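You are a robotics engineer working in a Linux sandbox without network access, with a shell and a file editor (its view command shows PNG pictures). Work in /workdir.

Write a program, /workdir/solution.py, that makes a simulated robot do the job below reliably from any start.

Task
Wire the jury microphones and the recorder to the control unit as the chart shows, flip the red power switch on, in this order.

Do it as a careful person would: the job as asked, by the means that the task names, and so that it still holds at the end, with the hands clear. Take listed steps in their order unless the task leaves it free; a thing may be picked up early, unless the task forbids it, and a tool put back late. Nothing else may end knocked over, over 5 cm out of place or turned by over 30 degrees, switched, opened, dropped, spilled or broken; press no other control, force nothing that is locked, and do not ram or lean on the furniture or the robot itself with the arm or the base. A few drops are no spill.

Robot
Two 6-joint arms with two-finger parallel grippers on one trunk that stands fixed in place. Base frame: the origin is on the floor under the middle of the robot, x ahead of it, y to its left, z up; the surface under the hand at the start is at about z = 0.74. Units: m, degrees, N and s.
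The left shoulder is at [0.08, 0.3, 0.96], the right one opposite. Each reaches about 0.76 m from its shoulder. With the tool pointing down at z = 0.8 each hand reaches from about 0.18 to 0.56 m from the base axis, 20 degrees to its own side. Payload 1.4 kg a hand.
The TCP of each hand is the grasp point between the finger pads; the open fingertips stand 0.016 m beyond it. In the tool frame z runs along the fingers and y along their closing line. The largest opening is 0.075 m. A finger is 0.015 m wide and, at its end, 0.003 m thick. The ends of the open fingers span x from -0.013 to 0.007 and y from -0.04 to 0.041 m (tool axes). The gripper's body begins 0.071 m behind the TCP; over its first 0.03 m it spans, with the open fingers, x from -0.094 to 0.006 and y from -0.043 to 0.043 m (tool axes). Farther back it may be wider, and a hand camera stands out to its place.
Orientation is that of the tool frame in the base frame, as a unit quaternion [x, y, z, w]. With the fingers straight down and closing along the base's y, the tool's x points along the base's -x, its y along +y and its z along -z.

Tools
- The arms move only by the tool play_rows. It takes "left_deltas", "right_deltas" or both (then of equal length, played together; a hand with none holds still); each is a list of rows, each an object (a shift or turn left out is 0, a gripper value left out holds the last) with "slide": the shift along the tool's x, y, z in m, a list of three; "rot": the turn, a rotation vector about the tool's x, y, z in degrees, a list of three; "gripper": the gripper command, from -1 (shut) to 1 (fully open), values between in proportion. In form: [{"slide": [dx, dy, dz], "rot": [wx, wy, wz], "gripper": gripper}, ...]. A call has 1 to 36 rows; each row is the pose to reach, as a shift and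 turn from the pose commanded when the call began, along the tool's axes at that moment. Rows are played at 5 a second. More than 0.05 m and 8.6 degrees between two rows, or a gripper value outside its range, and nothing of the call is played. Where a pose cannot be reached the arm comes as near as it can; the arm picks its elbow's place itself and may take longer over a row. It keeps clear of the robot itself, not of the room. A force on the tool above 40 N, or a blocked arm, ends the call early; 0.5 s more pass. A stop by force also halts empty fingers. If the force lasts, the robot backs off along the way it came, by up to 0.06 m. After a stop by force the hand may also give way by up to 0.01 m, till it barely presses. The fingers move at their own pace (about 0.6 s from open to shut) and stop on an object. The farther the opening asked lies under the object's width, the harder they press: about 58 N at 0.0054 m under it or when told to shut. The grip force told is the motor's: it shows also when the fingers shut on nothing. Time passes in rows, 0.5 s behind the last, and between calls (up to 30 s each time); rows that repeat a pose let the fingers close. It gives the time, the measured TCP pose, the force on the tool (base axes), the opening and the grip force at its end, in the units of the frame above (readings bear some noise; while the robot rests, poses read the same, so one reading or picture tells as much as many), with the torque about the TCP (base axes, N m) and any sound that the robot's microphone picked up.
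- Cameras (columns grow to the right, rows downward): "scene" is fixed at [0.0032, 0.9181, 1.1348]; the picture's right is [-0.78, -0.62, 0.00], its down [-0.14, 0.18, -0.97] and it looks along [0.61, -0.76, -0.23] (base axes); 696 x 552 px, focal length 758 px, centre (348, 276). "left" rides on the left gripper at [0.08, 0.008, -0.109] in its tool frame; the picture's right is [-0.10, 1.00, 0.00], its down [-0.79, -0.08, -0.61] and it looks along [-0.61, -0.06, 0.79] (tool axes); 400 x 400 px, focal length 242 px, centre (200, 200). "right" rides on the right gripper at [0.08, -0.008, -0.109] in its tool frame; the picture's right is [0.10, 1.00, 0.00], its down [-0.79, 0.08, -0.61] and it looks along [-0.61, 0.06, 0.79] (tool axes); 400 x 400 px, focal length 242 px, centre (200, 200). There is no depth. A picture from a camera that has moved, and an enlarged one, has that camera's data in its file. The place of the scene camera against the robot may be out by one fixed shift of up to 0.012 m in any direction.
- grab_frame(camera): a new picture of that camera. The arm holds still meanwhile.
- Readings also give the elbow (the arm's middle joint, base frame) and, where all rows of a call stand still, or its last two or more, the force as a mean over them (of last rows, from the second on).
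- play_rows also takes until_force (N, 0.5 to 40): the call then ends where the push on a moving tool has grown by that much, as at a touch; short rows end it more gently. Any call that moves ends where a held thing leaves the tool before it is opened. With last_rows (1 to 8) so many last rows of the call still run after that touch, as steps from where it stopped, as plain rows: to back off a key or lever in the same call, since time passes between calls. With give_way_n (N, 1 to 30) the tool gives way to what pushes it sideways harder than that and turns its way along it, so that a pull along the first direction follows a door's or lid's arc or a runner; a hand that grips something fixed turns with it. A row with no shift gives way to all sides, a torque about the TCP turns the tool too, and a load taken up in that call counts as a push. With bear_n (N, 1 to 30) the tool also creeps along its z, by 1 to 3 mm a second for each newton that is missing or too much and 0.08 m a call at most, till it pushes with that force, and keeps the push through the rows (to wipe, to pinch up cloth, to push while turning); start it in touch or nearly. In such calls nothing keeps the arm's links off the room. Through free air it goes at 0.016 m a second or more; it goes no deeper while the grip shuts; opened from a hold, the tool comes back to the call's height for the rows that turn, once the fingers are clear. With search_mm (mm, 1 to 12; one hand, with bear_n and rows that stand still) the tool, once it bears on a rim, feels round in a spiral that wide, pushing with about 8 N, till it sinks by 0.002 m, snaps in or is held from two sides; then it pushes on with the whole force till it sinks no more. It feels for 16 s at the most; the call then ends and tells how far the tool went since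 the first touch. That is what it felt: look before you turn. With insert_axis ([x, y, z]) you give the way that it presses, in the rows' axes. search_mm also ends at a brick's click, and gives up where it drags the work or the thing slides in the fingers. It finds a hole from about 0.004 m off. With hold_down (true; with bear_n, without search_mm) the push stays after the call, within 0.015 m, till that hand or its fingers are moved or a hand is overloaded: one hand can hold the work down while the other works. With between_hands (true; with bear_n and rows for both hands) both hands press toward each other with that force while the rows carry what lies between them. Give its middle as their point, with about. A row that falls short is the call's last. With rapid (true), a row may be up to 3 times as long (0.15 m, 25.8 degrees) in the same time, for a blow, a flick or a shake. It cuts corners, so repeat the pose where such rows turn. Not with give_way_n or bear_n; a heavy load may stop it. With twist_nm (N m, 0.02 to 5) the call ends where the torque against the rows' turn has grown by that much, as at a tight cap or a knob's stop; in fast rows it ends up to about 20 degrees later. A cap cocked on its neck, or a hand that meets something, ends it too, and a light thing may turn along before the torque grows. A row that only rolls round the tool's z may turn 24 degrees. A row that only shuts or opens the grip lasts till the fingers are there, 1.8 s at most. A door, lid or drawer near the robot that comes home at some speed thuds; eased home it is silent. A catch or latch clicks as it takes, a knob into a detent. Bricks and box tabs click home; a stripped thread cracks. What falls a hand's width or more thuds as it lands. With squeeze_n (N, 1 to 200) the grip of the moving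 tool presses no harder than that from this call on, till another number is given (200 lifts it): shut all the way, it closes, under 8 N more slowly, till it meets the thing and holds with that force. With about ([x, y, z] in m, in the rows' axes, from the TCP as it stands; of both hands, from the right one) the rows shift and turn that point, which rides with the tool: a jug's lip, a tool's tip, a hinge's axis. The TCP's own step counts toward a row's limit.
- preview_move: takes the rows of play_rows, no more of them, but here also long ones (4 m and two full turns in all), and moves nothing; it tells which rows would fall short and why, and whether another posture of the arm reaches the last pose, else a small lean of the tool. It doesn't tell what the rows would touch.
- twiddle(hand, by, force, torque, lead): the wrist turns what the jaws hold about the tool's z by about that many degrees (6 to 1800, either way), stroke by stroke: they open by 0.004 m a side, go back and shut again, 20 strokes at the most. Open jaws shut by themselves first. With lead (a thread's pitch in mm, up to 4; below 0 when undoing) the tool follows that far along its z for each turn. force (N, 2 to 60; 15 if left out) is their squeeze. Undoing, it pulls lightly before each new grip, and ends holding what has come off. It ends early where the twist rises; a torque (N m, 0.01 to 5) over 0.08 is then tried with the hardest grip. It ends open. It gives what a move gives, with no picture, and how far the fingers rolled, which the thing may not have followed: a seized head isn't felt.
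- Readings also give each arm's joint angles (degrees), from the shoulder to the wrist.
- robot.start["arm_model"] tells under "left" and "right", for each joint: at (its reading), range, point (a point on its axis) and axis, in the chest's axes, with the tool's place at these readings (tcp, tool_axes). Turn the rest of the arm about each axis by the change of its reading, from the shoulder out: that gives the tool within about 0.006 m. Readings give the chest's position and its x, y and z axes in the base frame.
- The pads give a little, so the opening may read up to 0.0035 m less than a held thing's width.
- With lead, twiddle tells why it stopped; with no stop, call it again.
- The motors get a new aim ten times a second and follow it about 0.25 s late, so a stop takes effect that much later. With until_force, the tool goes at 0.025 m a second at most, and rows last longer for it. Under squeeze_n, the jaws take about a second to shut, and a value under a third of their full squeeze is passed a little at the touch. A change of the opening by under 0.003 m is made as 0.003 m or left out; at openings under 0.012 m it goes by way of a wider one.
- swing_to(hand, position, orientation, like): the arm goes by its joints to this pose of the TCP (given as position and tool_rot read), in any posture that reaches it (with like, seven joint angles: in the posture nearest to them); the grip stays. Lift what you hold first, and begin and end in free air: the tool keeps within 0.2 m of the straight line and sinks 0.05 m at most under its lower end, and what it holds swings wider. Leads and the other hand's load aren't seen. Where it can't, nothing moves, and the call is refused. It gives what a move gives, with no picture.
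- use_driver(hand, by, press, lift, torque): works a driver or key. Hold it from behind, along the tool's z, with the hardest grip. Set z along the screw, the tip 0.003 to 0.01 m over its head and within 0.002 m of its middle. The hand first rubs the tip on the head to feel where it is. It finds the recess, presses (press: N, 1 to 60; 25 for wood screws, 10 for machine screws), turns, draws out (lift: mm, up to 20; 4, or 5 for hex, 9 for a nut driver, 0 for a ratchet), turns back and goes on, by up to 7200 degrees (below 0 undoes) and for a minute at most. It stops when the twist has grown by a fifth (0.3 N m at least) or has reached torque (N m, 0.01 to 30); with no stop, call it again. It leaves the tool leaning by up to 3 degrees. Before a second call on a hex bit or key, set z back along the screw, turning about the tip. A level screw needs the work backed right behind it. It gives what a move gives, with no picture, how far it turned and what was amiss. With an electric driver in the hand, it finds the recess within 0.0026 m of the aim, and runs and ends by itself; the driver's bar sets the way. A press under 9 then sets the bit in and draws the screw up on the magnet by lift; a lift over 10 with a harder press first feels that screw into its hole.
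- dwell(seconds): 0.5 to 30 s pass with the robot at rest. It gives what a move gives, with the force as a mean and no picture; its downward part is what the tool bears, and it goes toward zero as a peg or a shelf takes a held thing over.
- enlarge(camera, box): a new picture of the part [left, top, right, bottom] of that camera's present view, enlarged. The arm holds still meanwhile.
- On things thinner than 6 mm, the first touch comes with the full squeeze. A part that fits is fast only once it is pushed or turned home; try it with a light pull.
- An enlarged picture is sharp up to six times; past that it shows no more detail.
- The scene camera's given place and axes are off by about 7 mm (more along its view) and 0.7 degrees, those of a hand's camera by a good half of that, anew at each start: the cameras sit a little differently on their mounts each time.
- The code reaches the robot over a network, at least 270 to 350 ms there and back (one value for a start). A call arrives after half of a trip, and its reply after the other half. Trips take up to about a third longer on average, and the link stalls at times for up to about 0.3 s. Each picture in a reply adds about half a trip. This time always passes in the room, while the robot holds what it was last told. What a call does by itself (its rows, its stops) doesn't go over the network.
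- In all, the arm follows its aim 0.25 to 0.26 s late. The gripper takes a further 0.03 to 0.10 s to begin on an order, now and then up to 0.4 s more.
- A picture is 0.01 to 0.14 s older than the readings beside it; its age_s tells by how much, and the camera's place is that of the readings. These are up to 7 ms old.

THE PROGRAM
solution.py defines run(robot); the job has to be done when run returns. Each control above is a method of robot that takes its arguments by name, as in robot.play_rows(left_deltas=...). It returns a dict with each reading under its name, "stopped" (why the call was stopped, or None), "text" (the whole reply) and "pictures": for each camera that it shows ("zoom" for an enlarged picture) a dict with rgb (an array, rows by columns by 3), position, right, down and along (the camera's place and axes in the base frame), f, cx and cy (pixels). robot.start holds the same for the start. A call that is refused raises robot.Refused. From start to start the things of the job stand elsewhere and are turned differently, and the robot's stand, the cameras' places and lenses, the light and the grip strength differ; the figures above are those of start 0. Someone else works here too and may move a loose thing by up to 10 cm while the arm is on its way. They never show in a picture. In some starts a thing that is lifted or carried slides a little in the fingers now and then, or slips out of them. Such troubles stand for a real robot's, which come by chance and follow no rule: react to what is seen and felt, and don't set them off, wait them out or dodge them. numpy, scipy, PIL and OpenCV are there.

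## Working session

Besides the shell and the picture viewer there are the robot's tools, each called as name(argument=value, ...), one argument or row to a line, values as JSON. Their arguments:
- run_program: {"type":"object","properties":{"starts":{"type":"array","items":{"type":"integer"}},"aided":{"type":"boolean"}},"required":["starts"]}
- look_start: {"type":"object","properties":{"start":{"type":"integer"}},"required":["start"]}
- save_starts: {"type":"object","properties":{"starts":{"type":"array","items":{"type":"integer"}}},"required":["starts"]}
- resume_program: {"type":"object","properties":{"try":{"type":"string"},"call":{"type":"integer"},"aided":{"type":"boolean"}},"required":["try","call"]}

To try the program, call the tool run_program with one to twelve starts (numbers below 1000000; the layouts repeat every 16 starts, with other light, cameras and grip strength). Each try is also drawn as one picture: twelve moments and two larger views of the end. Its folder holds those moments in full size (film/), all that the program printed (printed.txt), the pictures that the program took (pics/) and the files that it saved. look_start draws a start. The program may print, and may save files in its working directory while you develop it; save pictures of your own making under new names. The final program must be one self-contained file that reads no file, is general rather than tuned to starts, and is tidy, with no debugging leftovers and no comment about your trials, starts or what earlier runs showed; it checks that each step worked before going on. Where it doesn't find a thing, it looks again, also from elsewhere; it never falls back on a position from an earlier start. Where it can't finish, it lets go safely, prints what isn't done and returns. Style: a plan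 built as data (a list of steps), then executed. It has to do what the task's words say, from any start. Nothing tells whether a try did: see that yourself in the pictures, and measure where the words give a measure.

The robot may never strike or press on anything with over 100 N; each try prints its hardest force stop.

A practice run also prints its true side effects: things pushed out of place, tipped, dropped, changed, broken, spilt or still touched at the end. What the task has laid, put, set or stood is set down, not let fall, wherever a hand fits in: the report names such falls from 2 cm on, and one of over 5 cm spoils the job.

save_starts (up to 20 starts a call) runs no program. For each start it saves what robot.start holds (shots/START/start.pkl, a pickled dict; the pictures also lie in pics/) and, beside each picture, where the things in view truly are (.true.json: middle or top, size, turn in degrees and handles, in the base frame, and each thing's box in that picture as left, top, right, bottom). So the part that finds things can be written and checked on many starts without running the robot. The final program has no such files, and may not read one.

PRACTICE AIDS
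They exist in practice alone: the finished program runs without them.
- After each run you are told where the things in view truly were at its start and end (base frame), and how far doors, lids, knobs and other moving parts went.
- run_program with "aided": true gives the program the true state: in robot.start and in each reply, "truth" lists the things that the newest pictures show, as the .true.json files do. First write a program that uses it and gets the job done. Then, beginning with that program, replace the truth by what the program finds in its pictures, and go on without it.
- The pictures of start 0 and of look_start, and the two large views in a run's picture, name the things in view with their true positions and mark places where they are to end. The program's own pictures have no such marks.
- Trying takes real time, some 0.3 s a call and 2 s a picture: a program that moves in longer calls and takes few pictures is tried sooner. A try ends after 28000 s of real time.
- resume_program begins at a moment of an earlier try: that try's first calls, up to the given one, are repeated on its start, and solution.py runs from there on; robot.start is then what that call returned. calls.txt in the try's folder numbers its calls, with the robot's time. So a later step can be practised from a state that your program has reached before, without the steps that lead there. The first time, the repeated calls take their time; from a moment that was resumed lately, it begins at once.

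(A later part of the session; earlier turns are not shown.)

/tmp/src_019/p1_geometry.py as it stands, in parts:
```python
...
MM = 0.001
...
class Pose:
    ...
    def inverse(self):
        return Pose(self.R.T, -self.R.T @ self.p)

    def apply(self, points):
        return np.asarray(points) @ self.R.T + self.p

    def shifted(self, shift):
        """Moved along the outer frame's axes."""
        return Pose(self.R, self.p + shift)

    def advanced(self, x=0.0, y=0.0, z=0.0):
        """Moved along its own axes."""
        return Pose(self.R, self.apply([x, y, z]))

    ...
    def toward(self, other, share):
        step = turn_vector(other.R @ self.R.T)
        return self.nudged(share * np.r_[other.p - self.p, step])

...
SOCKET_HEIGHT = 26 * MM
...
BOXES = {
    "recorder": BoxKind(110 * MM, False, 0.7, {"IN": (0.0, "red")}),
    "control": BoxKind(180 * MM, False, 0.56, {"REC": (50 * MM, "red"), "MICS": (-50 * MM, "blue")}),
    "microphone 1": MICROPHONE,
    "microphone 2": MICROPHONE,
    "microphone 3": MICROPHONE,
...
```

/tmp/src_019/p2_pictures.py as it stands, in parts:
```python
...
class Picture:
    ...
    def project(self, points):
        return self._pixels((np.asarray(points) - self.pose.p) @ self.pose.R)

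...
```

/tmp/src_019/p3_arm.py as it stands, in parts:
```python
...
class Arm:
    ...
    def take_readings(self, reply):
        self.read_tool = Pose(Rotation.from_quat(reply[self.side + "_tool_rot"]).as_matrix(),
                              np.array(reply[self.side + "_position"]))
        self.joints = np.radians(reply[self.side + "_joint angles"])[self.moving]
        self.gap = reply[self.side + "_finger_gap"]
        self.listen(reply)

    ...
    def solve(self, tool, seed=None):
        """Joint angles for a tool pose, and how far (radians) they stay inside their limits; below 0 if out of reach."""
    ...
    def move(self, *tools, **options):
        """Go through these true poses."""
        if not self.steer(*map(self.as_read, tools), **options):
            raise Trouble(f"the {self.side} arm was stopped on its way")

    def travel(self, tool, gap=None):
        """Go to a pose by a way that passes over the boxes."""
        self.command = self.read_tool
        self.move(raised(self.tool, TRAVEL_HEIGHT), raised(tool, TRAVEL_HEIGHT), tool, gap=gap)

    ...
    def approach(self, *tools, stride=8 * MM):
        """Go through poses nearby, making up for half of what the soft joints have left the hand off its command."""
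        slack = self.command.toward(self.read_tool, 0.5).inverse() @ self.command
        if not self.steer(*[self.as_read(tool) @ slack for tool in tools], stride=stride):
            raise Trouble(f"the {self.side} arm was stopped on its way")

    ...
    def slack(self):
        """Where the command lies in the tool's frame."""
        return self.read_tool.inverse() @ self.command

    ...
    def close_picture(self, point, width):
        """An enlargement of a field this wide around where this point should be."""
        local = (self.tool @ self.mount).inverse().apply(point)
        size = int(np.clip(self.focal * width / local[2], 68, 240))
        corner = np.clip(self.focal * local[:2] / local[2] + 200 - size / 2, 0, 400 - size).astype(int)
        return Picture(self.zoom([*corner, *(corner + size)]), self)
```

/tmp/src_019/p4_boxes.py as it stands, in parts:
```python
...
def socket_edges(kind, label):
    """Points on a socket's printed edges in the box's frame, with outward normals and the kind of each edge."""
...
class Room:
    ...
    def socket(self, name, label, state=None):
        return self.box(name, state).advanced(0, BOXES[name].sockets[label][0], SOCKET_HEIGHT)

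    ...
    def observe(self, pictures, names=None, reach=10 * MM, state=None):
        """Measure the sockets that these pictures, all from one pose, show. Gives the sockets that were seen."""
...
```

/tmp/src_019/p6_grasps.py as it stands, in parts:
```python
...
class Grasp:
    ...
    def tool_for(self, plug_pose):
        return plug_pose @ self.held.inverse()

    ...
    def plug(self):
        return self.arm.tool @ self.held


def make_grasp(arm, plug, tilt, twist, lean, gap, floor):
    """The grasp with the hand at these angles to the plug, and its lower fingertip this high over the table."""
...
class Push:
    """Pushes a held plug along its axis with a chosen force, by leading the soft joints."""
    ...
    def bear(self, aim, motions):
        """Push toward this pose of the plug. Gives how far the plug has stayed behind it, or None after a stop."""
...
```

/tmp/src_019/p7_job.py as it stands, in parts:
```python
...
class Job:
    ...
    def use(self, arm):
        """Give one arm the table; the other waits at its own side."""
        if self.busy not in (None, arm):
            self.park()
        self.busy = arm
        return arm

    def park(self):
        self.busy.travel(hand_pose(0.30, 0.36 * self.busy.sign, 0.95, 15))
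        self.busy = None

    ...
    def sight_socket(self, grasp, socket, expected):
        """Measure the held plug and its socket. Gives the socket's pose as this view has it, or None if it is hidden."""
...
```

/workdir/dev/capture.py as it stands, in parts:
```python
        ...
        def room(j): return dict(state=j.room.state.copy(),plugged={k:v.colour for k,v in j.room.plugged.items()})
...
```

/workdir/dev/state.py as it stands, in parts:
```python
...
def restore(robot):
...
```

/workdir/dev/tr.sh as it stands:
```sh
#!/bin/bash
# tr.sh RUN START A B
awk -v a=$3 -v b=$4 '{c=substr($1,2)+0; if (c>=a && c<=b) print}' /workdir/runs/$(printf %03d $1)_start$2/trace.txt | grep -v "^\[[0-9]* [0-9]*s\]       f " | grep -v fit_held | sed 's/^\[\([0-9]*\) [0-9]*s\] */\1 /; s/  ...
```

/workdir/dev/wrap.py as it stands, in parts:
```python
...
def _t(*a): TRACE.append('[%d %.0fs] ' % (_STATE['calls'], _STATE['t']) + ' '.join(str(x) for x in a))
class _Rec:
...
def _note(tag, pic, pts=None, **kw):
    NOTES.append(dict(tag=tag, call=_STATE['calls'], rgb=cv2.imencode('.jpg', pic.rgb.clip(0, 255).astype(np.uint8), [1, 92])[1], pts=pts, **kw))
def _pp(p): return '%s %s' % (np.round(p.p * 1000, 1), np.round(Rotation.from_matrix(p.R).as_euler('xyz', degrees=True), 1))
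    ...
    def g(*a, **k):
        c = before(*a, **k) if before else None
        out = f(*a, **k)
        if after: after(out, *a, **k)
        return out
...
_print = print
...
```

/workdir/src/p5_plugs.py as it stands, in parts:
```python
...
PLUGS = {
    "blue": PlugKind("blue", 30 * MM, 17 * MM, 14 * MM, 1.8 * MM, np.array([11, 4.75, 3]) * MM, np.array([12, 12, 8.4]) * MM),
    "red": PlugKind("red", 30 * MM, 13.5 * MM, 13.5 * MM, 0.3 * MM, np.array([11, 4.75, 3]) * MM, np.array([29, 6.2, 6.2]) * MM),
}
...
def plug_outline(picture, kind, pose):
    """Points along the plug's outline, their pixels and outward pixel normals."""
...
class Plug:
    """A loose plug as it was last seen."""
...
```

View /workdir/dev/t.png

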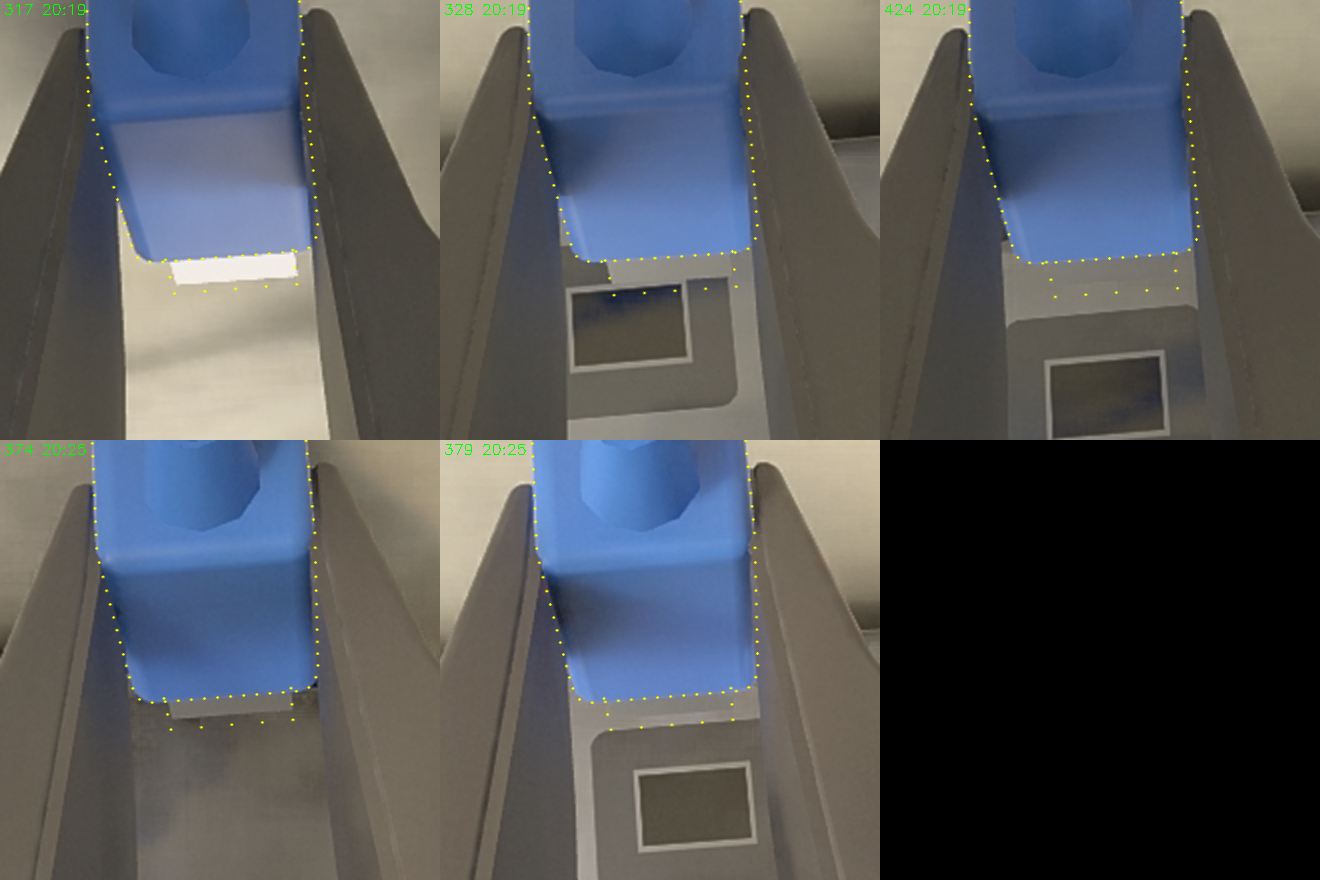

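```bash
cd /workdir && f(){ awk -v a=$2 -v b=$3 '{c=substr($1,2)+0; if (c>=a && c<=b) print}' runs/020_start$1/trace.txt | grep -v "observe\|held" | sed 's/^\[\([0-9]*\) [0-9]*s\] */\1 /; s/  */ /g; s/\[-*[0-9.]*, .*//' | cut -c1-90; }; f 22 398 475 | awk 'NR%1==0' | grep -v "\[-[23][0-9]\." ; echo; f 21 155 200 | grep -v "\[-[23][0-9]\."; dev/tr.sh 20 22 398 475 | grep "held\|obs"
```

```text
398 mouth [-1.4 -0.8 -0.4]
401 f 0.0 feed 1 [-18.2 -0.1 -0.6] [-0.2 -0.1 0. ] 
402 f 0.0 feed 1 [-14.3 0. -0.2] [ 0.1 0.2 -0.1] 
403 f 0.0 feed 1 [-10.6 0.2 -0.6] [ 0.2 0.4 -0.1] 
404 f 0.1 feed 1 [-10.3 0.5 -2.1] [ 0.4 0.9 -0.2] 
405 f 0.8 feed 1 [-10.1 0.8 -1.9] [ 0.3 0.9 -0.1] 
406 f 1.6 feed 1 [-9.4 1.2 -1.5] [ 0.2 0.9 -0.2] 
407 f 2.2 feed 1 [-9.2 1.4 -1.2] [ 0.2 0.9 -0.2] 
408 f 3.0 feed 1 [-9. 1.4 -1.4] [ 0.2 0.7 -0.2] 
409 f 3.7 feed 5 [-8.7 1.3 -1.4] [ 0.6 0.3 -0.4] 
410 f 4.5 feed 5 [-8.4 0.9 -1.2] [ 0.7 0.4 -0.4] 
411 f 5.2 feed 5 [-8. 0.8 -0.7] [ 0.5 0.4 -0.5] 
411 PUSHED blue left f 5.9 NOCLICK [-8. 0.8 -0.7] [ 0.5 0.4 -0.5]
415 stuck False
417 mouth [ 0.7 -1. 0.8]
420 f 0.0 feed 1 [-19. -0.3 0.3] [-0.1 0.1 -0.3] 
421 f 0.0 feed 1 [-15.3 -0.6 -0.8] [ 0. 0. -0.2] 
422 f 0.0 feed 1 [-11.6 -0.2 0.9] [-0. -0.1 -0.1] 
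423 f 0.1 feed 1 [-11.4 0.5 -2.5] [ 0.3 0.9 -0.2] 
424 f 0.8 feed 1 [-10.9 1. -3. ] [ 0.1 0.5 -0.1] 
425 f 1.5 feed 1 [-10.5 1.2 -2.8] [ 0.3 0.6 -0.3] 
426 f 2.2 feed 1 [-10.4 1.1 -2.6] [ 0.3 0.6 -0.3] 
427 f 3.0 feed 5 [-9.8 2.1 -2.9] [ 0.4 0.6 -0.5] 
428 f 3.7 feed 5 [-9.6 2.2 -2.4] [ 0.6 0.5 -0.5] 
429 f 4.5 feed 5 [-9.2 2.5 -1.8] [ 1. 0.6 -0.6] 
430 f 5.2 feed 5 [-8.9 2.6 -2.1] [ 0.8 0.2 -0.5] 
430 PUSHED blue left f 5.9 NOCLICK [-8.9 2.6 -2.1] [ 0.8 0.2 -0.5]
434 stuck False
436 mouth [-1.3 0.4 0.1]
439 f 0.0 feed 1 [-19.4 0.1 -1. ] [-0. 0.2 -0.1] 
440 f 0.0 feed 1 [-15.1 -0.4 0.1] [-0.1 0. -0.1] 
441 f 0.0 feed 1 [-11.6 -0.3 -0.3] [-0.1 0.1 0. ] 
442 f 0.1 feed 1 [-10.1 0.6 -1.4] [0.2 0.7 0. ] 
443 f 0.6 feed 1 [-10. 0.6 -1.6] [0.3 0.9 0. ] 
444 f 1.4 feed 1 [-9.8 0.5 -1.3] [ 0.4 0.9 -0.2] 
445 f 2.1 feed 1 [-9.2 0.9 -1. ] [ 0.6 0.7 -0.2] 
446 f 2.8 feed 1 [-9. 0.9 -1.1] [ 0.6 0.4 -0.1] 
447 f 3.6 feed 5 [-8.5 1.7 -0.8] [ 0.9 0.3 -0.2] 
448 f 4.3 feed 5 [-8.2 1.6 -0.7] [ 0.9 0.2 -0.4] 
449 f 5.0 feed 5 [-7.7 1.6 -0.2] [ 1. 0.1 -0.3] 
449 PUSHED blue left f 5.7 NOCLICK [-7.7 1.6 -0.2] [ 1. 0.1 -0.3]
453 stuck False
455 mouth [ 1.3 -0.2 -0.2]
458 f 0.0 feed 1 [-17.5 0.3 -0.7] [-0.1 0.1 0.1] 
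459 f 0.0 feed 1 [-14. 0.2 -0.2] [0. 0.1 0.1] 
460 f 0.1 feed 1 [-11.7 0.4 -0.5] [ 0.2 0.2 -0.1] 
461 f 0.5 feed 1 [-9.2 1.2 -0.1] [ 0.3 0.4 -0.1] 
462 f 0.7 feed 1 [-8.4 1.6 -0.1] [ 0.5 0.4 -0. ] 
463 f 1.4 feed 1 [-7.3 1.5 -0. ] [ 0.7 0.4 -0.1] 
464 f 2.0 feed 1 [-6.6 1.8 0.4] [0.6 0.3 0. ] 
465 f 2.6 feed 1 [-5.6 2.3 0.4] [0.5 0.2 0.1] 
466 f 3.2 feed 5 [-3.5 2.2 0.5] [ 0.7 -0.2 -0.2] 
467 f 3.6 press 1 [-3.1 2.5 0.8] [ 0.6 -0.3 -0.5] 
468 f 5.1 press 1 [-2.7 2.8 1. ] [ 0.6 -0.3 -0.5] 
469 f 6.6 press 1 [-1.4 3.3 1.6] [ 0.6 -0.7 -1. ] 
470 f 8.1 press 1 [-0.3 3.5 2. ] [ 0.4 -0.9 -1.3] 
471 f 9.6 press 1 [0.8 3.7 2.2] [ 0.4 -0.9 -1.7] 
472 !! ['heard: snap']
472 f 11.1 press 3 [4. 3. 2.6] [-0.1 -1.6 -2.2] 
472 PUSHED blue left f 12.6 click [4. 3. 2.6] [-0.1 -1.6 -2.2]

155 mouth [-1.4 0.3 -0.7]
159 f 0.0 feed 1 [-16.8 -0.7 -0.2] [-0.2 -0.1 -0.3] 
160 f 0.0 feed 1 [-13.1 0.1 -0.1] [-0.1 0.1 0.1] 
161 f 0.1 feed 1 [-11.6 -0.2 -1.3] [-0. 0.7 0. ] 
162 f 0.6 feed 1 [-11.5 0.6 -1.6] [-0.1 1. 0. ] 
163 f 1.3 feed 1 [-11.3 0.8 -1.8] [0.1 0.6 0.2] 
164 f 2.1 feed 1 [-10.8 1.1 -1.1] [-0.1 0.7 0.1] 
165 f 2.8 feed 1 [-10.5 0.3 -0.8] [-0. 0.6 0. ] 
166 f 3.5 feed 5 [-10.3 1.5 -0.7] [-0. 0.6 0.4] 
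167 f 4.3 feed 5 [-9.9 1.6 -0.7] [0.5 0.4 0.5] 
168 f 5.0 feed 5 [-9.7 1.7 -0.5] [0.3 0.2 0.6] 
168 PUSHED blue right f 5.8 NOCLICK [-9.7 1.7 -0.5] [0.3 0.2 0.6]
172 stuck False
174 mouth [ 1.4 -0.2 0.5]
177 f 0.0 feed 1 [-19. -0.1 1.3] [-0. -0. -0.5] 
178 f 0.0 feed 1 [-15.1 -0.1 -0.1] [-0. 0.2 -0.6] 
179 f 0.0 feed 1 [-11.8 -0.6 -0.2] [ 0. 0.1 -0.2] 
180 f 0.1 feed 1 [-11.4 -0.5 -0.8] [-0.1 0.8 -0.3] 
181 f 0.9 feed 1 [-11.1 -0.8 -1.1] [-0.1 0.7 -0.3] 
182 f 1.6 feed 1 [-10.3 -0.6 -1.1] [-0.1 0.7 -0.3] 
183 f 2.2 feed 1 [-9.2 -0.5 -0.8] [-0.3 0.6 -0.2] 
184 f 2.8 feed 1 [-9. -1. -0.4] [-0.1 0.5 -0.2] 
185 f 3.6 feed 5 [-7.5 0.4 -0.7] [0.3 0.2 0.1] 
186 f 4.1 feed 5 [-5.2 0.5 -0.6] [ 0.2 -0. 0.3] 
187 f 4.4 feed 5 [-4.3 0.2 -0.6] [-0.1 0.3 0.2] 
188 f 5.0 press 1 [-4.3 -0.8 -0.6] [ 0.1 -0.1 0.1] 
189 f 6.5 press 1 [-2.9 -1.4 -0.3] [ 0.3 -0.6 0. ] 
190 f 8.0 press 1 [-1.7 -1. 0.6] [ 0.4 -0.9 0.1] 
191 f 9.5 press 1 [-1.3 -1.2 0.4] [ 0.4 -0.9 0. ] 
192 f 11.0 press 3 [ 0.5 -0.5 0.9] [ 0.3 -1.1 0.4] 
193 !! ['heard: snap']
193 f 12.5 press 3 [ 4.3 -1. 2.7] [ 0.1 -2.2 0.1] 
193 PUSHED blue right f 14.0 click [ 4.3 -1. 2.7] [ 0.1 -2.2 0.1]
398 held 0.95 [473.7 110.8 764.7] [ 0.6 -0.3 -2.4] d [-0. -0. 0.1] [-0.3 -0. -0. ] gap 16.2
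398 observe ['clMICS'] {'cl': [530.0, 155.6, -2.7, -0.3, -0.0]}
417 held 0.95 [474.8 110.1 762.2] [ 0.4 0.3 -3.2] d [-0.1 -0. 0.1] [-0. -0.1 -0. ] gap 16.0
417 observe ['clMICS'] {'cl': [530.4, 154.5, -2.9, -0.4, -0.1]}
436 held 0.90 [476.6 108. 762.8] [ 0.5 0.3 -3.4] d [-0.1 0. 0. ] [-0. -0. -0.] gap 16.0
436 observe ['clMICS'] {'cl': [529.7, 154.4, -3.3, -0.4, -0.1]}
455 held 0.90 [474.4 109.2 761.8] [ 0.2 0.1 -3.9] d [-0.1 -0. 0.1] [-0. -0.1 -0. ] gap 16.0
455 observe ['clMICS'] {'cl': [530.5, 154.2, -3.3, -0.5, -0.2]}
```

```bash
cd /workdir && cat dev/exp5.py; cat dev/build.py; sed -n 1,128p src/p4_boxes.py
```

```text
def _run(robot):
    job = restore(robot); g = job.grasp; arm = g.arm; socket = SOCK
    mouth = job.room.socket(*socket); arm.take_readings(robot.start)
    for d in (16, 8, 2):
        arm.approach(g.tool_for(mouth.advanced(-g.kind.tip - d * MM)))
        pic = arm.close_picture(mouth.advanced(-0.012).p, 0.05)
        pts = np.vstack([pic.project(job.room.box(socket[0]).apply(socket_edges(BOXES[socket[0]], socket[1])[0])), plug_outline(pic, g.kind, g.plug)[1]])
        _note('mouth', pic, pts); _print(_pp(mouth.inverse() @ g.plug))
    T = robot.grab_frame(camera=arm.side).get('truth')
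    _print([(t['name'], t['centre'], t.get('yaw'), t.get('tilt')) for t in T if abs(t['centre'][1] - mouth.p[1]) < 0.07])
SOCK = ('microphone 1', 'OUT')
import glob,sys
s=''.join(open(f).read() for f in sorted(glob.glob('/workdir/src/p*.py')))
for f in sys.argv[1:]: s+='\n\n'+open(f).read()
compile(s,'s','exec'); open('/workdir/solution.py','w').write(s); print(len(s.splitlines()),'lines')


# ------------------------------------------------- boxes and arm calibration

WINDOW = np.array([17, -17, 29, -16]) * MM  # left, right, top and bottom of a socket with its label


@functools.lru_cache(maxsize=None)
def socket_template(dark, label, colour, pitch):
    """How a socket and its label look, filtered as the pictures are."""
    fine = 0.2 * MM
    left, _, top, _ = WINDOW
    rows, columns = window_grid(WINDOW, pitch).shape[:2]
    face, plate, hole, ink, line = (70, 125, 65, 190, 170) if dark else (135, 82, 62, 55, 140)
    image = np.full((round(rows * pitch / fine), round(columns * pitch / fine)), face, np.uint8)

    def pixel(offset, height):
        return round((left - offset) / fine), round((top - height) / fine)

    cv2.rectangle(image, pixel(*PLATE / 2), pixel(*-PLATE / 2), plate, -1)
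    for shade, thickness in ((hole, -1), (line, 3)):
        if colour == "blue":
            cv2.rectangle(image, pixel(*SLOT / 2), pixel(*-SLOT / 2), shade, thickness)
        else:
            cv2.circle(image, pixel(0, 0), round(RING / 2 / fine), shade, thickness)
    x0, y0 = pixel(LABEL_WIDTH[label] / 2, LABEL_BAND[1])
    x1, y1 = pixel(-LABEL_WIDTH[label] / 2, LABEL_BAND[0])
    image[lettering(label, (x0, y0, x1, y1), image.shape)] = ink
    image = cv2.resize(image.astype(np.float32), (columns, rows), interpolation=cv2.INTER_AREA)
    return band_pass(image, np.ones_like(image), pitch)


def lettering(text, frame, shape):
    """A mask of this shape with the text stretched to fill a frame."""
    letters = np.zeros((120, 400), np.uint8)
    cv2.putText(letters, text, (20, 90), cv2.FONT_HERSHEY_SIMPLEX, 2.6, 255, 10)
    x, y, w, h = cv2.boundingRect(letters)
    sx, sy = (frame[2] - frame[0]) / w, (frame[3] - frame[1]) / h
    place = np.array([[sx, 0, frame[0] - x * sx], [0, sy, frame[1] - y * sy]])
    return cv2.warpAffine(letters, place, shape[::-1]) > 127


def window_grid(bounds, pitch):
    """The points of a window on a box's front, in a socket's frame, one for each pixel."""
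    left, right, top, bottom = bounds
    columns, rows = np.round(np.array([left - right, top - bottom]) / pitch + 1e-6).astype(int)
    offsets, heights = np.meshgrid(left - (np.arange(columns) + 0.5) * pitch, top - (np.arange(rows) + 0.5) * pitch)
    return np.stack([np.zeros_like(offsets), offsets, heights], -1)


def band_pass(image, mask, pitch):
    def blur(sigma):
        return cv2.GaussianBlur(image * mask, (0, 0), sigma) / (cv2.GaussianBlur(mask, (0, 0), sigma) + 1e-3)
    return blur(0.9 * MM / pitch) - blur(6 * MM / pitch)


def match_socket(picture, kind, label, socket, margins, pitch, visible):
    """Look for a socket in its front's plane around this pose. Gives (score, point) of the matches, best first."""
    across, upward = np.round(np.array(margins) / pitch).astype(int)
    grid = window_grid(WINDOW + np.array([across, -across, upward, -upward]) * pitch, pitch)
    pixels = picture.project(socket.apply(grid))
    usable = (picture.read("bare", pixels) > 0.99).astype(np.float32)
    scores = masked_match(band_pass(picture.read("grey", pixels), usable, pitch), usable,
                          socket_template(kind.dark, label, kind.sockets[label][1], pitch), visible)
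    rows, columns = np.nonzero((scores > 0.55) & (scores == ndimage.maximum_filter(scores, 9)))
    points = socket.apply(np.stack([0 * rows, across - columns, upward - rows], -1) * pitch)
    return sorted(zip(scores[rows, columns], points), key=lambda match: -match[0])


def sight_sockets(picture, kind, label):
    """All sockets of this look in a picture, best first. No place is assumed."""
    found = []
    for x, yaw, y in itertools.product(np.arange(0.42, 0.63, 0.025), np.radians([-14, 0, 14]),
                                       picture.pose.p[1] + np.arange(-0.3, 0.31, 0.12)):
        found += match_socket(picture, kind, label, level_pose(x, y, TABLE + SOCKET_HEIGHT, yaw),
                              (0.062, 0.05), 1.2 * MM, 0.45)
    distinct = []
    for score, point in sorted(found, key=lambda match: -match[0]):
        if all(np.linalg.norm(picture.project(point) - picture.project(other)) > 12 * MM * picture.scale(point)
               for _, other in distinct):
            distinct.append((score, point))
    return distinct


def sight_boxes(picture, kind):
    """All boxes of this kind in a picture, best first, as (score, {label: where its socket is seen})."""
    sockets = [sight_sockets(picture, kind, label) for label in kind.sockets]
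    offsets = [offset for offset, _ in kind.sockets.values()]
    boxes = []
    for matches in itertools.product(*sockets):
        scores, points = zip(*matches)
        x = np.mean(points, axis=0)[0]
        rays = np.array(points) - picture.pose.p
        points = picture.pose.p + rays * (x - picture.pose.p[0]) / rays[:, :1]
        spacing = offsets[0] - offsets[-1]
        if np.linalg.norm(points[0] - points[-1] - [0, spacing, 0]) <= 0.25 * spacing:
            boxes.append((np.mean(scores), dict(zip(kind.sockets, points))))
    return sorted(boxes, key=lambda box: -box[0])


def socket_edges(kind, label):
    """Points on a socket's printed edges in the box's frame, with outward normals and the kind of each edge."""
    offset, colour = kind.sockets[label]
    places, normals, signs = [], [], []
    outlines = [(PLATE, 3.8 * MM, 5, -1 if kind.dark else 1)]
    if colour == "blue":
        outlines.append((SLOT, 2.2 * MM, 3, 0))
    else:
        for angle in np.arange(12) * np.pi / 6:
            normals.append([np.cos(angle), np.sin(angle)])
            places.append(np.array(normals[-1]) * RING / 2)
            signs.append(0)
    for size, corner, count, sign in outlines:
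        for normal in np.array([[1, 0], [-1, 0], [0, 1], [0, -1]]):
            for share in np.linspace(-1, 1, count):
                places.append(normal * size / 2 + share * normal[::-1] * (size / 2 - corner))
                normals.append(normal)
                signs.append(sign)
    points = np.insert(np.array(places) + [offset, SOCKET_HEIGHT], 0, 0, axis=1)
    return points, np.insert(np.array(normals, float), 0, 0, axis=1), np.array(signs)


class Room:
    """The boxes' places and both arms' errors, estimated together by an iterated Kalman filter."""

    VIEW_SPREAD = np.r_[[0.8 * MM] * 3, np.radians([0.25] * 3)]
    BOX_SPREAD = np.array([0.05, 0.05, 0.3, 0.8 * MM, 0.01])  # x, y, yaw, and the lift and roll from a cable beneath
```

```bash
cd /workdir && export OMP_NUM_THREADS=1 OPENBLAS_NUM_THREADS=1 && python dev/snap.py 20:19 328 && cat > dev/exp6.py <<'E'
def _run(robot):
    job = restore(robot); g = job.grasp; arm = g.arm; socket = SOCK
    arm.take_readings(robot.start)
    mouth = job.room.socket(*socket)
    def look(tag):
        pic = arm.close_picture(mouth.advanced(-0.012).p, 0.05)
        pts = np.vstack([pic.project(mouth.apply(socket_edges(BOXES[socket[0]], socket[1])[0] - [0, BOXES[socket[0]].sockets[socket[1]][0], SOCKET_HEIGHT])), plug_outline(pic, g.kind, g.plug)[1]])
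        _note('mouth', pic, pts)
        keep = job.room.state.copy(), job.room.covariance.copy(), arm.errors.copy()
        seen = job.sight_socket(g, socket, mouth.p)
        job.room.state, job.room.covariance, arm.errors = keep
        _print(tag, _pp(mouth.inverse() @ g.plug), 'seen', seen and _pp(mouth.inverse() @ seen), np.round(np.degrees(arm.joints), 2))
    look('start')
    arm.approach(g.tool_for(mouth.advanced(-g.kind.tip - 16 * MM)))
    look('16')
    push = Push(g)
    for k in range(8):
        ahead = mouth.inverse().apply(g.plug.p)[0]
        lag = push.bear(mouth.advanced(x=ahead + 4 * MM), push.STILL)
        if ahead < -18 * MM: push.slack = push.slack.toward(arm.slack, 0.5)
        else: push.force = max(0.0, push.force + 0.2 * lag / MM)
        look('f%.1f' % push.force)
SOCK = ('control', 'MICS')
E
python dev/build.py dev/wrap.py dev/state.py dev/exp6.py
```

```text
ok 26892
2049 lines
```

resume_program(
  try="020_start19",
  call=328,
)

```text
start 19: the program ran to its end; ended at 572 s after 29 calls; force stops 0; side effects: jury lead0 b is still touched; picture: runs/021_start19/film.png
truly, at the start (base frame, m): blue lead middle [0.521, 0.045, 0.743]; blue plug middle [0.448, -0.056, 0.747], turned 157.0 degrees; blue plug middle [0.497, -0.078, 0.747], turned 157.0 degrees; blue lead middle [0.475, -0.39, 0.743]; blue plug middle [0.439, -0.27, 0.747], turned 4.0 degrees; blue plug middle [0.493, -0.266, 0.747], turned 4.0 degrees; blue lead middle [0.443, -0.304, 0.744]; blue plug middle [0.386, -0.193, 0.747], turned 15.0 degrees; blue plug middle [0.438, -0.178, 0.747], turned 16.0 degrees; red lead middle [0.349, 0.245, 0.743]; red plug middle [0.335, 0.112, 0.747], turned -174.0 degrees; red plug middle [0.389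, 0.117, 0.747], turned -174.0 degrees; red power switch middle [0.571, 0.067, 0.808], slid to 0.0 (shut 0.0, open 0.014); middle jury microphone middle [0.656, -0.295, 0.863], turned -91.0 degrees; recorder middle [0.6, 0.228, 0.769], turned -90.0 degrees; right jury microphone middle [0.655, -0.439, 0.863], turned -90.0 degrees
truly, at the end (base frame, m): blue lead middle [0.51, 0.061, 0.746]; blue plug middle [0.448, -0.056, 0.747], turned 157.0 degrees; blue plug middle [0.51, 0.014, 0.766], turned -94.0 degrees; blue lead middle [0.412, -0.348, 0.753]; blue plug middle [0.531, -0.329, 0.766], turned -92.0 degrees; blue plug middle [0.531, -0.405, 0.766], turned -92.0 degrees; blue lead middle [0.416, -0.247, 0.754]; blue plug middle [0.528, -0.169, 0.765], turned -87.0 degrees; blue plug middle [0.532, -0.266, 0.766], turned -90.0 degrees; red lead middle [0.41, 0.176, 0.754]; red plug middle [0.537, 0.115, 0.767], turned -94.0 degrees; red plug middle [0.54, 0.228, 0.766], turned -90.0 degrees; red power switch middle [0.576, 0.069, 0.808], slid to 0.0 (shut 0.0, open 0.014); control unit middle [0.599, 0.061, 0.77], turned -94.0 degrees; left jury microphone middle [0.651, -0.127, 0.863], turned -85.0 degrees; recorder middle [0.605, 0.228, 0.769], turned -90.0 degrees
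truly, parts that move: red power switch slides from 0 (shut) to 14 (open) mm: 0 at the start, 0 to 0 on the way, 0 at the end
start [-46.1   5.4   4.1] [ 1.1 -2.7  0.3] seen [-0.5 -1.5 -0.7] [-0.1  0.2 -0.1] [ 37.5  45.8  87.   24.3 106.2  34. ]
16 [-31.9  -1.1  -1.2] [-0.6  0.5  0.2] seen [-0.5  2.   0.4] [-0.1  0.   0.3] [ 35.9  50.8  77.9  30.1 102.5  33.6]
f0.0 [-29.9  -0.3  -0.1] [-0.2  0.5  0.2] seen [-0.1  1.9  0.7] [-0.1 -0.1  0.2] [ 35.8  51.3  76.7  31.  102.7  33.5]
f0.0 [-27.7  -0.5  -0.6] [-0.3  0.5  0.2] seen [-0.3  2.2  0.3] [-0.1  0.   0.2] [ 35.6  51.7  76.   31.3 102.7  33.3]
f0.0 [-24.3   0.1   0.1] [-0.   0.5 -0.2] seen None [ 35.5  52.3  74.9  31.7 102.7  32.7]
f0.0 [-21.3   0.7  -0.4] [-0.1  0.2 -0.2] seen None [ 35.3  52.6  74.4  31.7 102.7  32.5]
f0.0 [-16.4  -1.3   0.7] [-0.3  0.  -0.1] seen None [ 35.2  53.4  72.7  32.1 102.7  32.5]
f0.0 [-12.1  -0.6   0.3] [-0.1  0.  -0.2] seen None [ 34.9  54.3  71.1  32.9 102.7  32.1]
f0.8 [-11.9   0.2  -0.8] [ 0.3  0.9 -0.2] seen None [ 34.8  55.2  69.4  34.6 102.6  31.9]
f1.5 [-11.5   0.4  -0.7] [ 0.3  0.9 -0.2] seen None [ 34.7  55.4  69.   34.9 102.6  31.9]
```

```bash
cd /workdir && export OMP_NUM_THREADS=1 OPENBLAS_NUM_THREADS=1 && dev/tr.sh 20 25 25 38 120 | head -20; python dev/snap.py 20:25 30 && cat > dev/exp6.py <<'E'
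def _run(robot):
    job = restore(robot); rows = []
    for side, socket in (('left', ('control', 'MICS')), ('right', ('microphone 3', 'IN')), ('right', ('microphone 1', 'IN'))):
        arm = job.use(job.arms[side]); mouth = job.room.socket(*socket)
        g = make_grasp(arm, Plug(PLUGS['blue'], mouth.advanced(-0.045), 1), 30, 0, 0, 0.03, 0)
        arm.travel(g.tool, gap=0.03)
        way = [(0, y, 0) for y in (0, 3, 6, 9, 6, 4, 2, 0, -2, -4, -7, -10, -7, -5, -3, -1, 1, 3)] + [(-15, 0, 0), (-8, 0, 0), (0, 0, 0), (8, 0, 0), (0, 0, 0), (0, 0, 8), (0, 0, 0), (0, 0, -4), (0, 0, 0)]
        for d in way:
            arm.move(g.tool.shifted(np.array(d) * MM), stride=8 * MM)
            pic = arm.close_picture(mouth.p, 0.06)
            keep = job.room.state.copy(), job.room.covariance.copy(), arm.errors.copy()
            tool = arm.tool
            ok = socket in job.room.observe([pic], [socket[0]], reach=14 * MM)
            seen = tool @ pic.tool.inverse() @ job.room.socket(*socket)
            job.room.state, job.room.covariance, arm.errors = keep
            cmd = arm.solve(arm.command, arm.joints)[0] - arm.solve(arm.read_tool, arm.joints)[0]
            _t(side[0], d, 'at', np.round((tool.p - g.tool.p) * 1000, 1), 'seen', ok and np.round((seen.p - mouth.p) * 1000, 1), 'q', ' '.join('%.2f' % v for v in np.degrees(arm.solve(arm.read_tool, arm.joints)[0])), 'slack', ' '.join('%.2f' % v for v in np.degrees(cmd)))
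    job.park()
E
python dev/build.py dev/wrap.py dev/state.py dev/exp6.py
```

```text
27 observe ['clMICS', 'clREC', 'm1IN', 'm1OUT', 'rrIN'] 
30 observe ['clMICS', 'm1IN', 'm1OUT', 'm2IN', 'm2OUT'] 
37 pairs [['383,201/-67 1.00', '334,180/-66 1.00']]
37 plug_in [('recorder', 'IN')]
37 grasp left [378. 212. 759. 30. -67. 0.] gap 28 plug yaw -67 
ok 25296
2044 lines
```

resume_program(
  try="020_start25",
  call=30,
)

```text
start 25: the program ran to its end; ended at 225 s after 167 calls; force stops 0; side effects: none; picture: runs/022_start25/film.png
truly, at the start (base frame, m): blue lead middle [0.435, 0.258, 0.743]; blue plug middle [0.452, 0.134, 0.747], turned -160.0 degrees; blue plug middle [0.503, 0.153, 0.747], turned -160.0 degrees; blue lead middle [0.48, -0.116, 0.743]; blue plug middle [0.422, -0.006, 0.747], turned 12.0 degrees; blue plug middle [0.474, 0.009, 0.747], turned 15.0 degrees; blue lead middle [0.436, -0.233, 0.744]; blue plug middle [0.425, -0.1, 0.747], turned -8.0 degrees; blue plug middle [0.501, -0.128, 0.748], turned -14.0 degrees; red lead middle [0.316, 0.303, 0.743]; red plug middle [0.342, 0.172, 0.747], turned -157.0 degrees; red plug middle [0.392, 0.193, 0.747], turned -157.0 degrees; red power switch middle [0.579, 0.163, 0.807], slid to 0.0 (shut 0.0, open 0.014); recorder middle [0.59, 0.329, 0.769], turned -97.0 degrees; right jury microphone middle [0.649, -0.363, 0.863], turned -97.0 degrees; middle jury microphone middle [0.638, -0.201, 0.863], turned -91.0 degrees
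truly, at the end (base frame, m): blue lead middle [0.435, 0.258, 0.743]; blue plug middle [0.452, 0.134, 0.747], turned -160.0 degrees; blue plug middle [0.503, 0.153, 0.747], turned -160.0 degrees; blue lead middle [0.48, -0.116, 0.743]; blue plug middle [0.422, -0.006, 0.747], turned 12.0 degrees; blue plug middle [0.474, 0.009, 0.747], turned 15.0 degrees; blue lead middle [0.436, -0.233, 0.744]; blue plug middle [0.425, -0.1, 0.747], turned -8.0 degrees; blue plug middle [0.501, -0.128, 0.748], turned -14.0 degrees; red lead middle [0.316, 0.303, 0.743]; red plug middle [0.342, 0.172, 0.747], turned -157.0 degrees; red plug middle [0.392, 0.193, 0.747], turned -157.0 degrees; red power switch middle [0.579, 0.163, 0.807], slid to 0.0 (shut 0.0, open 0.014); recorder middle [0.59, 0.329, 0.769], turned -97.0 degrees; right jury microphone middle [0.649, -0.363, 0.863], turned -97.0 degrees; middle jury microphone middle [0.638, -0.201, 0.863], turned -91.0 degrees
truly, parts that move: red power switch slides from 0 (shut) to 14 (open) mm: 0 at the start, 0 to 0 on the way, 0 at the end
```

```bash
cd /workdir && sed 's/^\[[0-9]* [0-9]*s\] //; s/  */ /g' runs/022_start25/trace.txt | grep -v "observe" | awk '{print}' | sed 's/ q \([-0-9.]*\) .* slack/ q \1 slack/' | cut -c1-130
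```

```text
l (0, 0, 0) at [-1.4 4.1 3.6] seen [-0.9 -0.2 -0.8] q 28.23 slack 0.17 1.06 -0.97 0.04 -0.66 -0.37
l (0, 3, 0) at [-1.6 6.5 2.3] seen [-0.2 1.2 -0.7] q 27.89 slack 0.14 0.75 -0.68 -0.17 -0.53 -0.35
l (0, 6, 0) at [-1.5 9.7 1.4] seen [ 0.2 1.3 -0.4] q 27.46 slack 0.19 0.58 -0.60 -0.17 -0.45 -0.34
l (0, 9, 0) at [-1.9 13.6 -0.2] seen [0.4 1.1 0.1] q 27.02 slack 0.25 0.46 -0.86 0.18 -0.51 -0.27
l (0, 6, 0) at [-0.8 11.4 0.9] seen [ 0. -0.5 -0.2] q 27.20 slack 0.44 0.60 -0.84 0.22 -0.34 0.03
l (0, 4, 0) at [0.4 8.3 2.3] seen [-0.9 -0.9 -0.7] q 27.50 slack 0.39 0.73 -0.84 0.52 -0.28 0.14
l (0, 2, 0) at [0.4 5.3 2.4] seen [-0.9 -0.9 -0.8] q 27.86 slack 0.29 0.74 -0.88 0.70 -0.25 0.17
l (0, 0, 0) at [0.4 2.9 2.6] seen [-0.8 -1.2 -0.6] q 28.12 slack 0.28 0.80 -0.92 0.74 -0.11 0.37
l (0, -2, 0) at [0.7 0.3 2.6] seen [-1.1 -1.1 -1.1] q 28.39 slack 0.25 0.59 -0.48 0.26 -0.10 0.07
l (0, -4, 0) at [-0.1 -1.7 3.1] seen [-1. -1. -0.9] q 28.69 slack 0.19 0.78 -0.67 0.25 -0.14 0.03
l (0, -7, 0) at [ 0.3 -3.9 3. ] seen [-1. -1.1 -0.9] q 28.91 slack 0.34 0.73 -0.57 0.13 -0.04 0.14
l (0, -10, 0) at [-0.1 -6.7 2.9] seen [-1.1 -1.1 -0.6] q 29.29 slack 0.32 0.78 -0.70 0.20 -0.06 0.13
l (0, -7, 0) at [-0.6 -4.4 2.1] seen [-0.5 0.9 -0.4] q 29.11 slack 0.14 0.56 -0.44 -0.13 -0.34 -0.26
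l (0, -5, 0) at [-2.1 -1.7 0.5] seen [-0.1 1.5 -0. ] q 28.91 slack 0.10 0.46 -0.63 -0.16 -0.49 -0.43
l (0, -3, 0) at [-2.5 0.4 -0.1] seen [-0.2 1.3 0.1] q 28.63 slack 0.13 0.34 -0.48 -0.42 -0.39 -0.58
l (0, -1, 0) at [-2.4 2.9 -0.3] seen [0.4 1.2 0.1] q 28.40 slack 0.12 0.26 -0.37 -0.56 -0.62 -0.66
l (0, 1, 0) at [-2.2 5. -0.2] seen [0.3 1.4 0. ] q 28.16 slack 0.12 0.22 -0.28 -0.67 -0.72 -0.65
l (0, 3, 0) at [-2.2 7.1 -1.1] seen [-0.1 1.2 0. ] q 27.85 slack 0.17 0.14 -0.41 -0.38 -0.56 -0.50
l (-15, 0, 0) at [-16.5 4. -0.2] seen [-0.7 -1.1 0. ] q 29.13 slack 0.29 0.18 -0.20 -0.57 -0.17 0.01
l (-8, 0, 0) at [-8.5 2.6 1.5] seen [-0.2 0.9 -0.8] q 28.77 slack 0.16 0.47 -0.42 -0.06 -0.35 -0.36
l (0, 0, 0) at [0.4 2.3 3.1] seen [-0.2 1.2 -0.7] q 28.30 slack 0.09 0.72 -0.62 0.29 -0.61 -0.54
l (8, 0, 0) at [7.8 3.2 2.5] seen [-0.1 1.2 -0.8] q 27.68 slack 0.19 0.80 -0.95 0.57 -0.54 -0.46
l (0, 0, 0) at [-2.2 4.6 -0.3] seen [-0.9 -1.1 0.1] q 28.12 slack 0.28 0.33 -0.53 -0.34 -0.33 -0.08
l (0, 0, 8) at [-1.1 3.5 8.4] seen [-0.8 -0.8 0.1] q 28.23 slack 0.16 0.44 -0.67 0.16 -0.47 -0.10
l (0, 0, 0) at [-1.4 4.2 2.9] seen [-0.9 -0.2 -0.8] q 28.14 slack 0.26 0.82 -0.60 -0.38 -0.38 -0.04
l (0, 0, -4) at [-0.8 4. -0.2] seen [-0.8 0. -0.7] q 28.14 slack 0.25 0.88 -0.50 -0.44 -0.46 -0.13
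l (0, 0, 0) at [-1.2 3.3 0.6] seen [-0.9 -1. 0.1] q 28.23 slack 0.16 0.40 -0.51 -0.06 -0.43 -0.13
r (0, 0, 0) at [-0.4 3.6 2. ] seen [ 0.2 1. -1.3] q -0.02 slack -0.34 0.25 0.35 -0.93 0.45 0.17
r (0, 3, 0) at [-1. 6.9 0.7] seen [ 0.2 2.4 -1.1] q 0.40 slack -0.29 0.10 0.25 -0.77 0.72 0.26
r (0, 6, 0) at [-0.9 9.8 0.9] seen [ 0.8 2.2 -1.1] q 0.91 slack -0.33 0.11 0.30 -0.83 0.58 0.27
r (0, 9, 0) at [-0.4 12.6 1.3] seen [ 0.9 1.9 -1.1] q 1.34 slack -0.29 0.09 0.46 -0.97 0.60 0.30
r (0, 6, 0) at [-0.1 10.7 1.2] seen [ 0.5 -0.2 -1.2] q 1.05 slack -0.47 0.12 0.29 -0.62 0.44 -0.07
r (0, 4, 0) at [0.1 8. 1.8] seen [ 0.7 -0.3 -0.8] q 0.68 slack -0.41 0.14 0.50 -0.97 0.31 -0.22
r (0, 2, 0) at [-0.1 6. 1.3] seen [-0.1 -0.3 -1.2] q 0.42 slack -0.47 0.08 0.43 -0.86 0.15 -0.35
r (0, 0, 0) at [0. 4.1 1.6] seen [ 0.1 -0.1 -0.9] q 0.11 slack -0.47 0.12 0.46 -0.93 0.15 -0.36
r (0, -2, 0) at [-0.3 1.9 1.2] seen [-0.3 0. -0.8] q -0.24 slack -0.44 0.11 0.36 -0.82 0.14 -0.44
r (0, -4, 0) at [-0.5 -0.6 1.3] seen [-0.3 -0. -0.6] q -0.63 slack -0.36 0.16 0.30 -0.81 0.19 -0.38
r (0, -7, 0) at [-0.5 -3.3 1.1] seen [-0.4 0.1 -1. ] q -1.01 slack -0.45 0.08 0.42 -0.97 0.04 -0.43
r (0, -10, 0) at [-0.3 -6.1 1.2] seen [-0.3 -0. -0.9] q -1.45 slack -0.48 0.12 0.34 -0.80 0.06 -0.35
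r (0, -7, 0) at [ 0.2 -3.8 1.5] seen [-0.1 2.4 -0.9] q -1.13 slack -0.34 0.08 0.49 -0.91 0.30 -0.03
r (0, -5, 0) at [ 0. -1.9 1.2] seen [-0.2 2.5 -1. ] q -0.83 slack -0.32 0.07 0.42 -0.82 0.36 0.21
r (0, -3, 0) at [-0.2 -0.1 1.2] seen [-0.3 2.1 -0.9] q -0.60 slack -0.23 0.10 0.37 -0.79 0.51 0.26
r (0, -1, 0) at [-0.3 2.1 1.1] seen [-0.3 2.3 -0.9] q -0.31 slack -0.21 0.10 0.33 -0.74 0.66 0.36
r (0, 1, 0) at [-0.8 5.1 0.9] seen [ 0.3 2.2 -0.7] q 0.16 slack -0.36 0.15 0.19 -0.65 0.57 0.23
r (0, 3, 0) at [-0.8 6.1 1.2] seen [ 0.3 2.3 -0.5] q 0.28 slack -0.17 0.20 0.19 -0.70 0.78 0.37
r (-15, 0, 0) at [-16.7 4.1 0.2] seen [-0.2 -0.1 -0.5] q 0.05 slack -0.43 0.01 0.33 -1.04 0.39 -0.03
r (-8, 0, 0) at [-8.4 4.1 2.9] seen [ 0. -0.1 -1.2] q 0.01 slack -0.38 0.56 -0.02 -0.50 0.49 0.00
r (0, 0, 0) at [0.1 4.1 2.8] seen [ 0.1 -0.2 -1.2] q 0.01 slack -0.37 0.45 0.10 -0.52 0.50 0.01
r (8, 0, 0) at [9.1 4.1 2.7] seen [ 0.2 -0.1 -1.1] q 0.02 slack -0.37 0.27 0.37 -0.60 0.50 0.01
r (0, 0, 0) at [-1.3 4.2 0.2] seen [ 0.4 0.2 -0.2] q 0.06 slack -0.42 -0.10 0.58 -1.28 0.39 -0.02
r (0, 0, 8) at [-0.7 4.3 8.1] seen [ 0.4 0.3 -0.4] q 0.03 slack -0.39 0.00 0.18 -0.51 0.50 -0.02
r (0, 0, 0) at [-0.3 4.2 3.3] seen [ 0. 0.2 -1. ] q 0.02 slack -0.38 0.45 0.44 -1.21 0.51 -0.00
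r (0, 0, -4) at [-1. 4.4 -1.7] seen [-0.1 0.4 -1.2] q 0.05 slack -0.41 0.36 0.32 -1.12 0.50 -0.03
r (0, 0, 0) at [ 0. 4.4 -0.6] seen [ 0.5 0.6 -0.6] q 0.05 slack -0.41 -0.26 0.47 -0.64 0.53 0.08
r (0, 0, 0) at [-0. -1.7 4. ] seen [0.6 1.5 1.5] q 38.58 slack 0.14 0.74 -0.37 -0.22 0.01 0.11
r (0, 3, 0) at [0.6 1.7 4.1] seen [-0.8 3.4 1.6] q 38.88 slack 0.14 0.77 -0.50 0.15 0.00 0.27
r (0, 6, 0) at [1.9 4.8 4. ] seen [-0.9 4.1 1.9] q 39.07 slack 0.24 0.67 -0.39 0.35 0.10 0.50
r (0, 9, 0) at [1.6 8.4 3. ] seen [-0.6 4.2 1.6] q 39.38 slack 0.22 0.52 -0.35 0.42 0.23 0.44
r (0, 6, 0) at [0.8 6.2 1.8] seen [0.2 3. 2.1] q 39.25 slack 0.06 0.19 0.07 -0.05 0.08 0.14
r (0, 4, 0) at [-0.2 2.8 -0.4] seen [0.9 1.7 2.7] q 39.02 slack 0.10 0.02 -0.12 -0.03 0.05 0.13
r (0, 2, 0) at [-0.7 0.7 -0.5] seen [0.7 1.6 2.8] q 38.89 slack 0.04 0.04 -0.15 -0.15 -0.14 -0.27
r (0, 0, 0) at [-0.4 -1.7 -0.4] seen [0.7 1.6 2.8] q 38.66 slack 0.06 -0.00 -0.05 -0.26 -0.22 -0.23
r (0, -2, 0) at [-0.4 -3.6 -0.8] seen [0.8 2. 2.7] q 38.48 slack 0.05 -0.06 -0.04 -0.24 -0.25 -0.36
r (0, -4, 0) at [-0.4 -5.5 0.4] seen [0.8 1.5 2.6] q 38.29 slack 0.04 0.12 -0.09 -0.27 -0.31 -0.35
r (0, -7, 0) at [-0.4 -8.9 0. ] seen [0.7 1.5 2.5] q 37.96 slack 0.08 0.12 -0.20 -0.15 -0.29 -0.31
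r (0, -10, 0) at [ -0.1 -11.6 0. ] seen [0.4 1.6 2.6] q 37.66 slack 0.07 0.04 -0.05 -0.22 -0.29 -0.32
r (0, -7, 0) at [ 2.2 -8.2 2.6] seen [-0.1 2.7 1.9] q 37.82 slack 0.21 0.34 -0.10 0.18 -0.20 -0.09
r (0, -5, 0) at [ 1.9 -6.4 2.5] seen [-1. 4.3 1.5] q 38.02 slack 0.21 0.40 -0.25 0.30 -0.15 0.14
r (0, -3, 0) at [ 1.9 -3.5 3.1] seen [-1. 4.1 1.8] q 38.31 slack 0.12 0.50 -0.34 0.48 -0.12 0.31
r (0, -1, 0) at [ 2. -1.1 2.8] seen [-0.7 3.9 1.7] q 38.48 slack 0.15 0.38 -0.17 0.39 0.08 0.41
r (0, 1, 0) at [2.4 0.5 2.8] seen [-0.8 4. 1.6] q 38.61 slack 0.21 0.36 -0.13 0.39 0.10 0.47
r (0, 3, 0) at [0.7 2.9 2.5] seen [-1. 3.9 2. ] q 38.96 slack 0.07 0.48 -0.38 0.38 0.09 0.30
r (-15, 0, 0) at [-16.8 -1.7 -0.4] seen [-0.6 4.2 2.7] q 39.89 slack 0.04 0.26 -0.51 0.04 0.12 0.28
r (-8, 0, 0) at [-7.3 0.4 2.6] seen [0.6 1.5 1.6] q 39.38 slack -0.01 0.46 -0.34 0.35 -0.15 -0.31
r (0, 0, 0) at [1.6 0.4 3.1] seen [0.5 1.6 1.6] q 38.75 slack -0.02 0.47 -0.30 0.45 -0.39 -0.36
r (8, 0, 0) at [ 8.8 -0.3 1.6] seen [0.6 1.5 1.5] q 38.12 slack -0.02 0.39 -0.50 0.57 -0.37 -0.28
r (0, 0, 0) at [-0.5 -1.9 -0.6] seen [-0.6 4.2 2.9] q 38.65 slack 0.08 0.03 -0.16 -0.14 -0.14 0.12
r (0, 0, 8) at [ 0.4 -1.2 6.7] seen [-0.5 4.2 2.8] q 38.67 slack 0.06 -0.09 -0.21 0.31 -0.19 0.17
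r (0, 0, 0) at [ 0.7 -0.7 3.8] seen [-1.1 3.9 1.4] q 38.68 slack 0.04 0.49 0.01 -0.35 -0.19 0.05
r (0, 0, -4) at [ 0.6 -1.2 -1.3] seen [-0.7 3.8 1.5] q 38.61 slack 0.11 0.27 0.24 -0.59 -0.09 0.18
r (0, 0, 0) at [ 0.7 -0.9 -0.3] seen [-0.4 4.3 2.6] q 38.64 slack 0.08 -0.13 0.18 -0.15 -0.10 0.15
```

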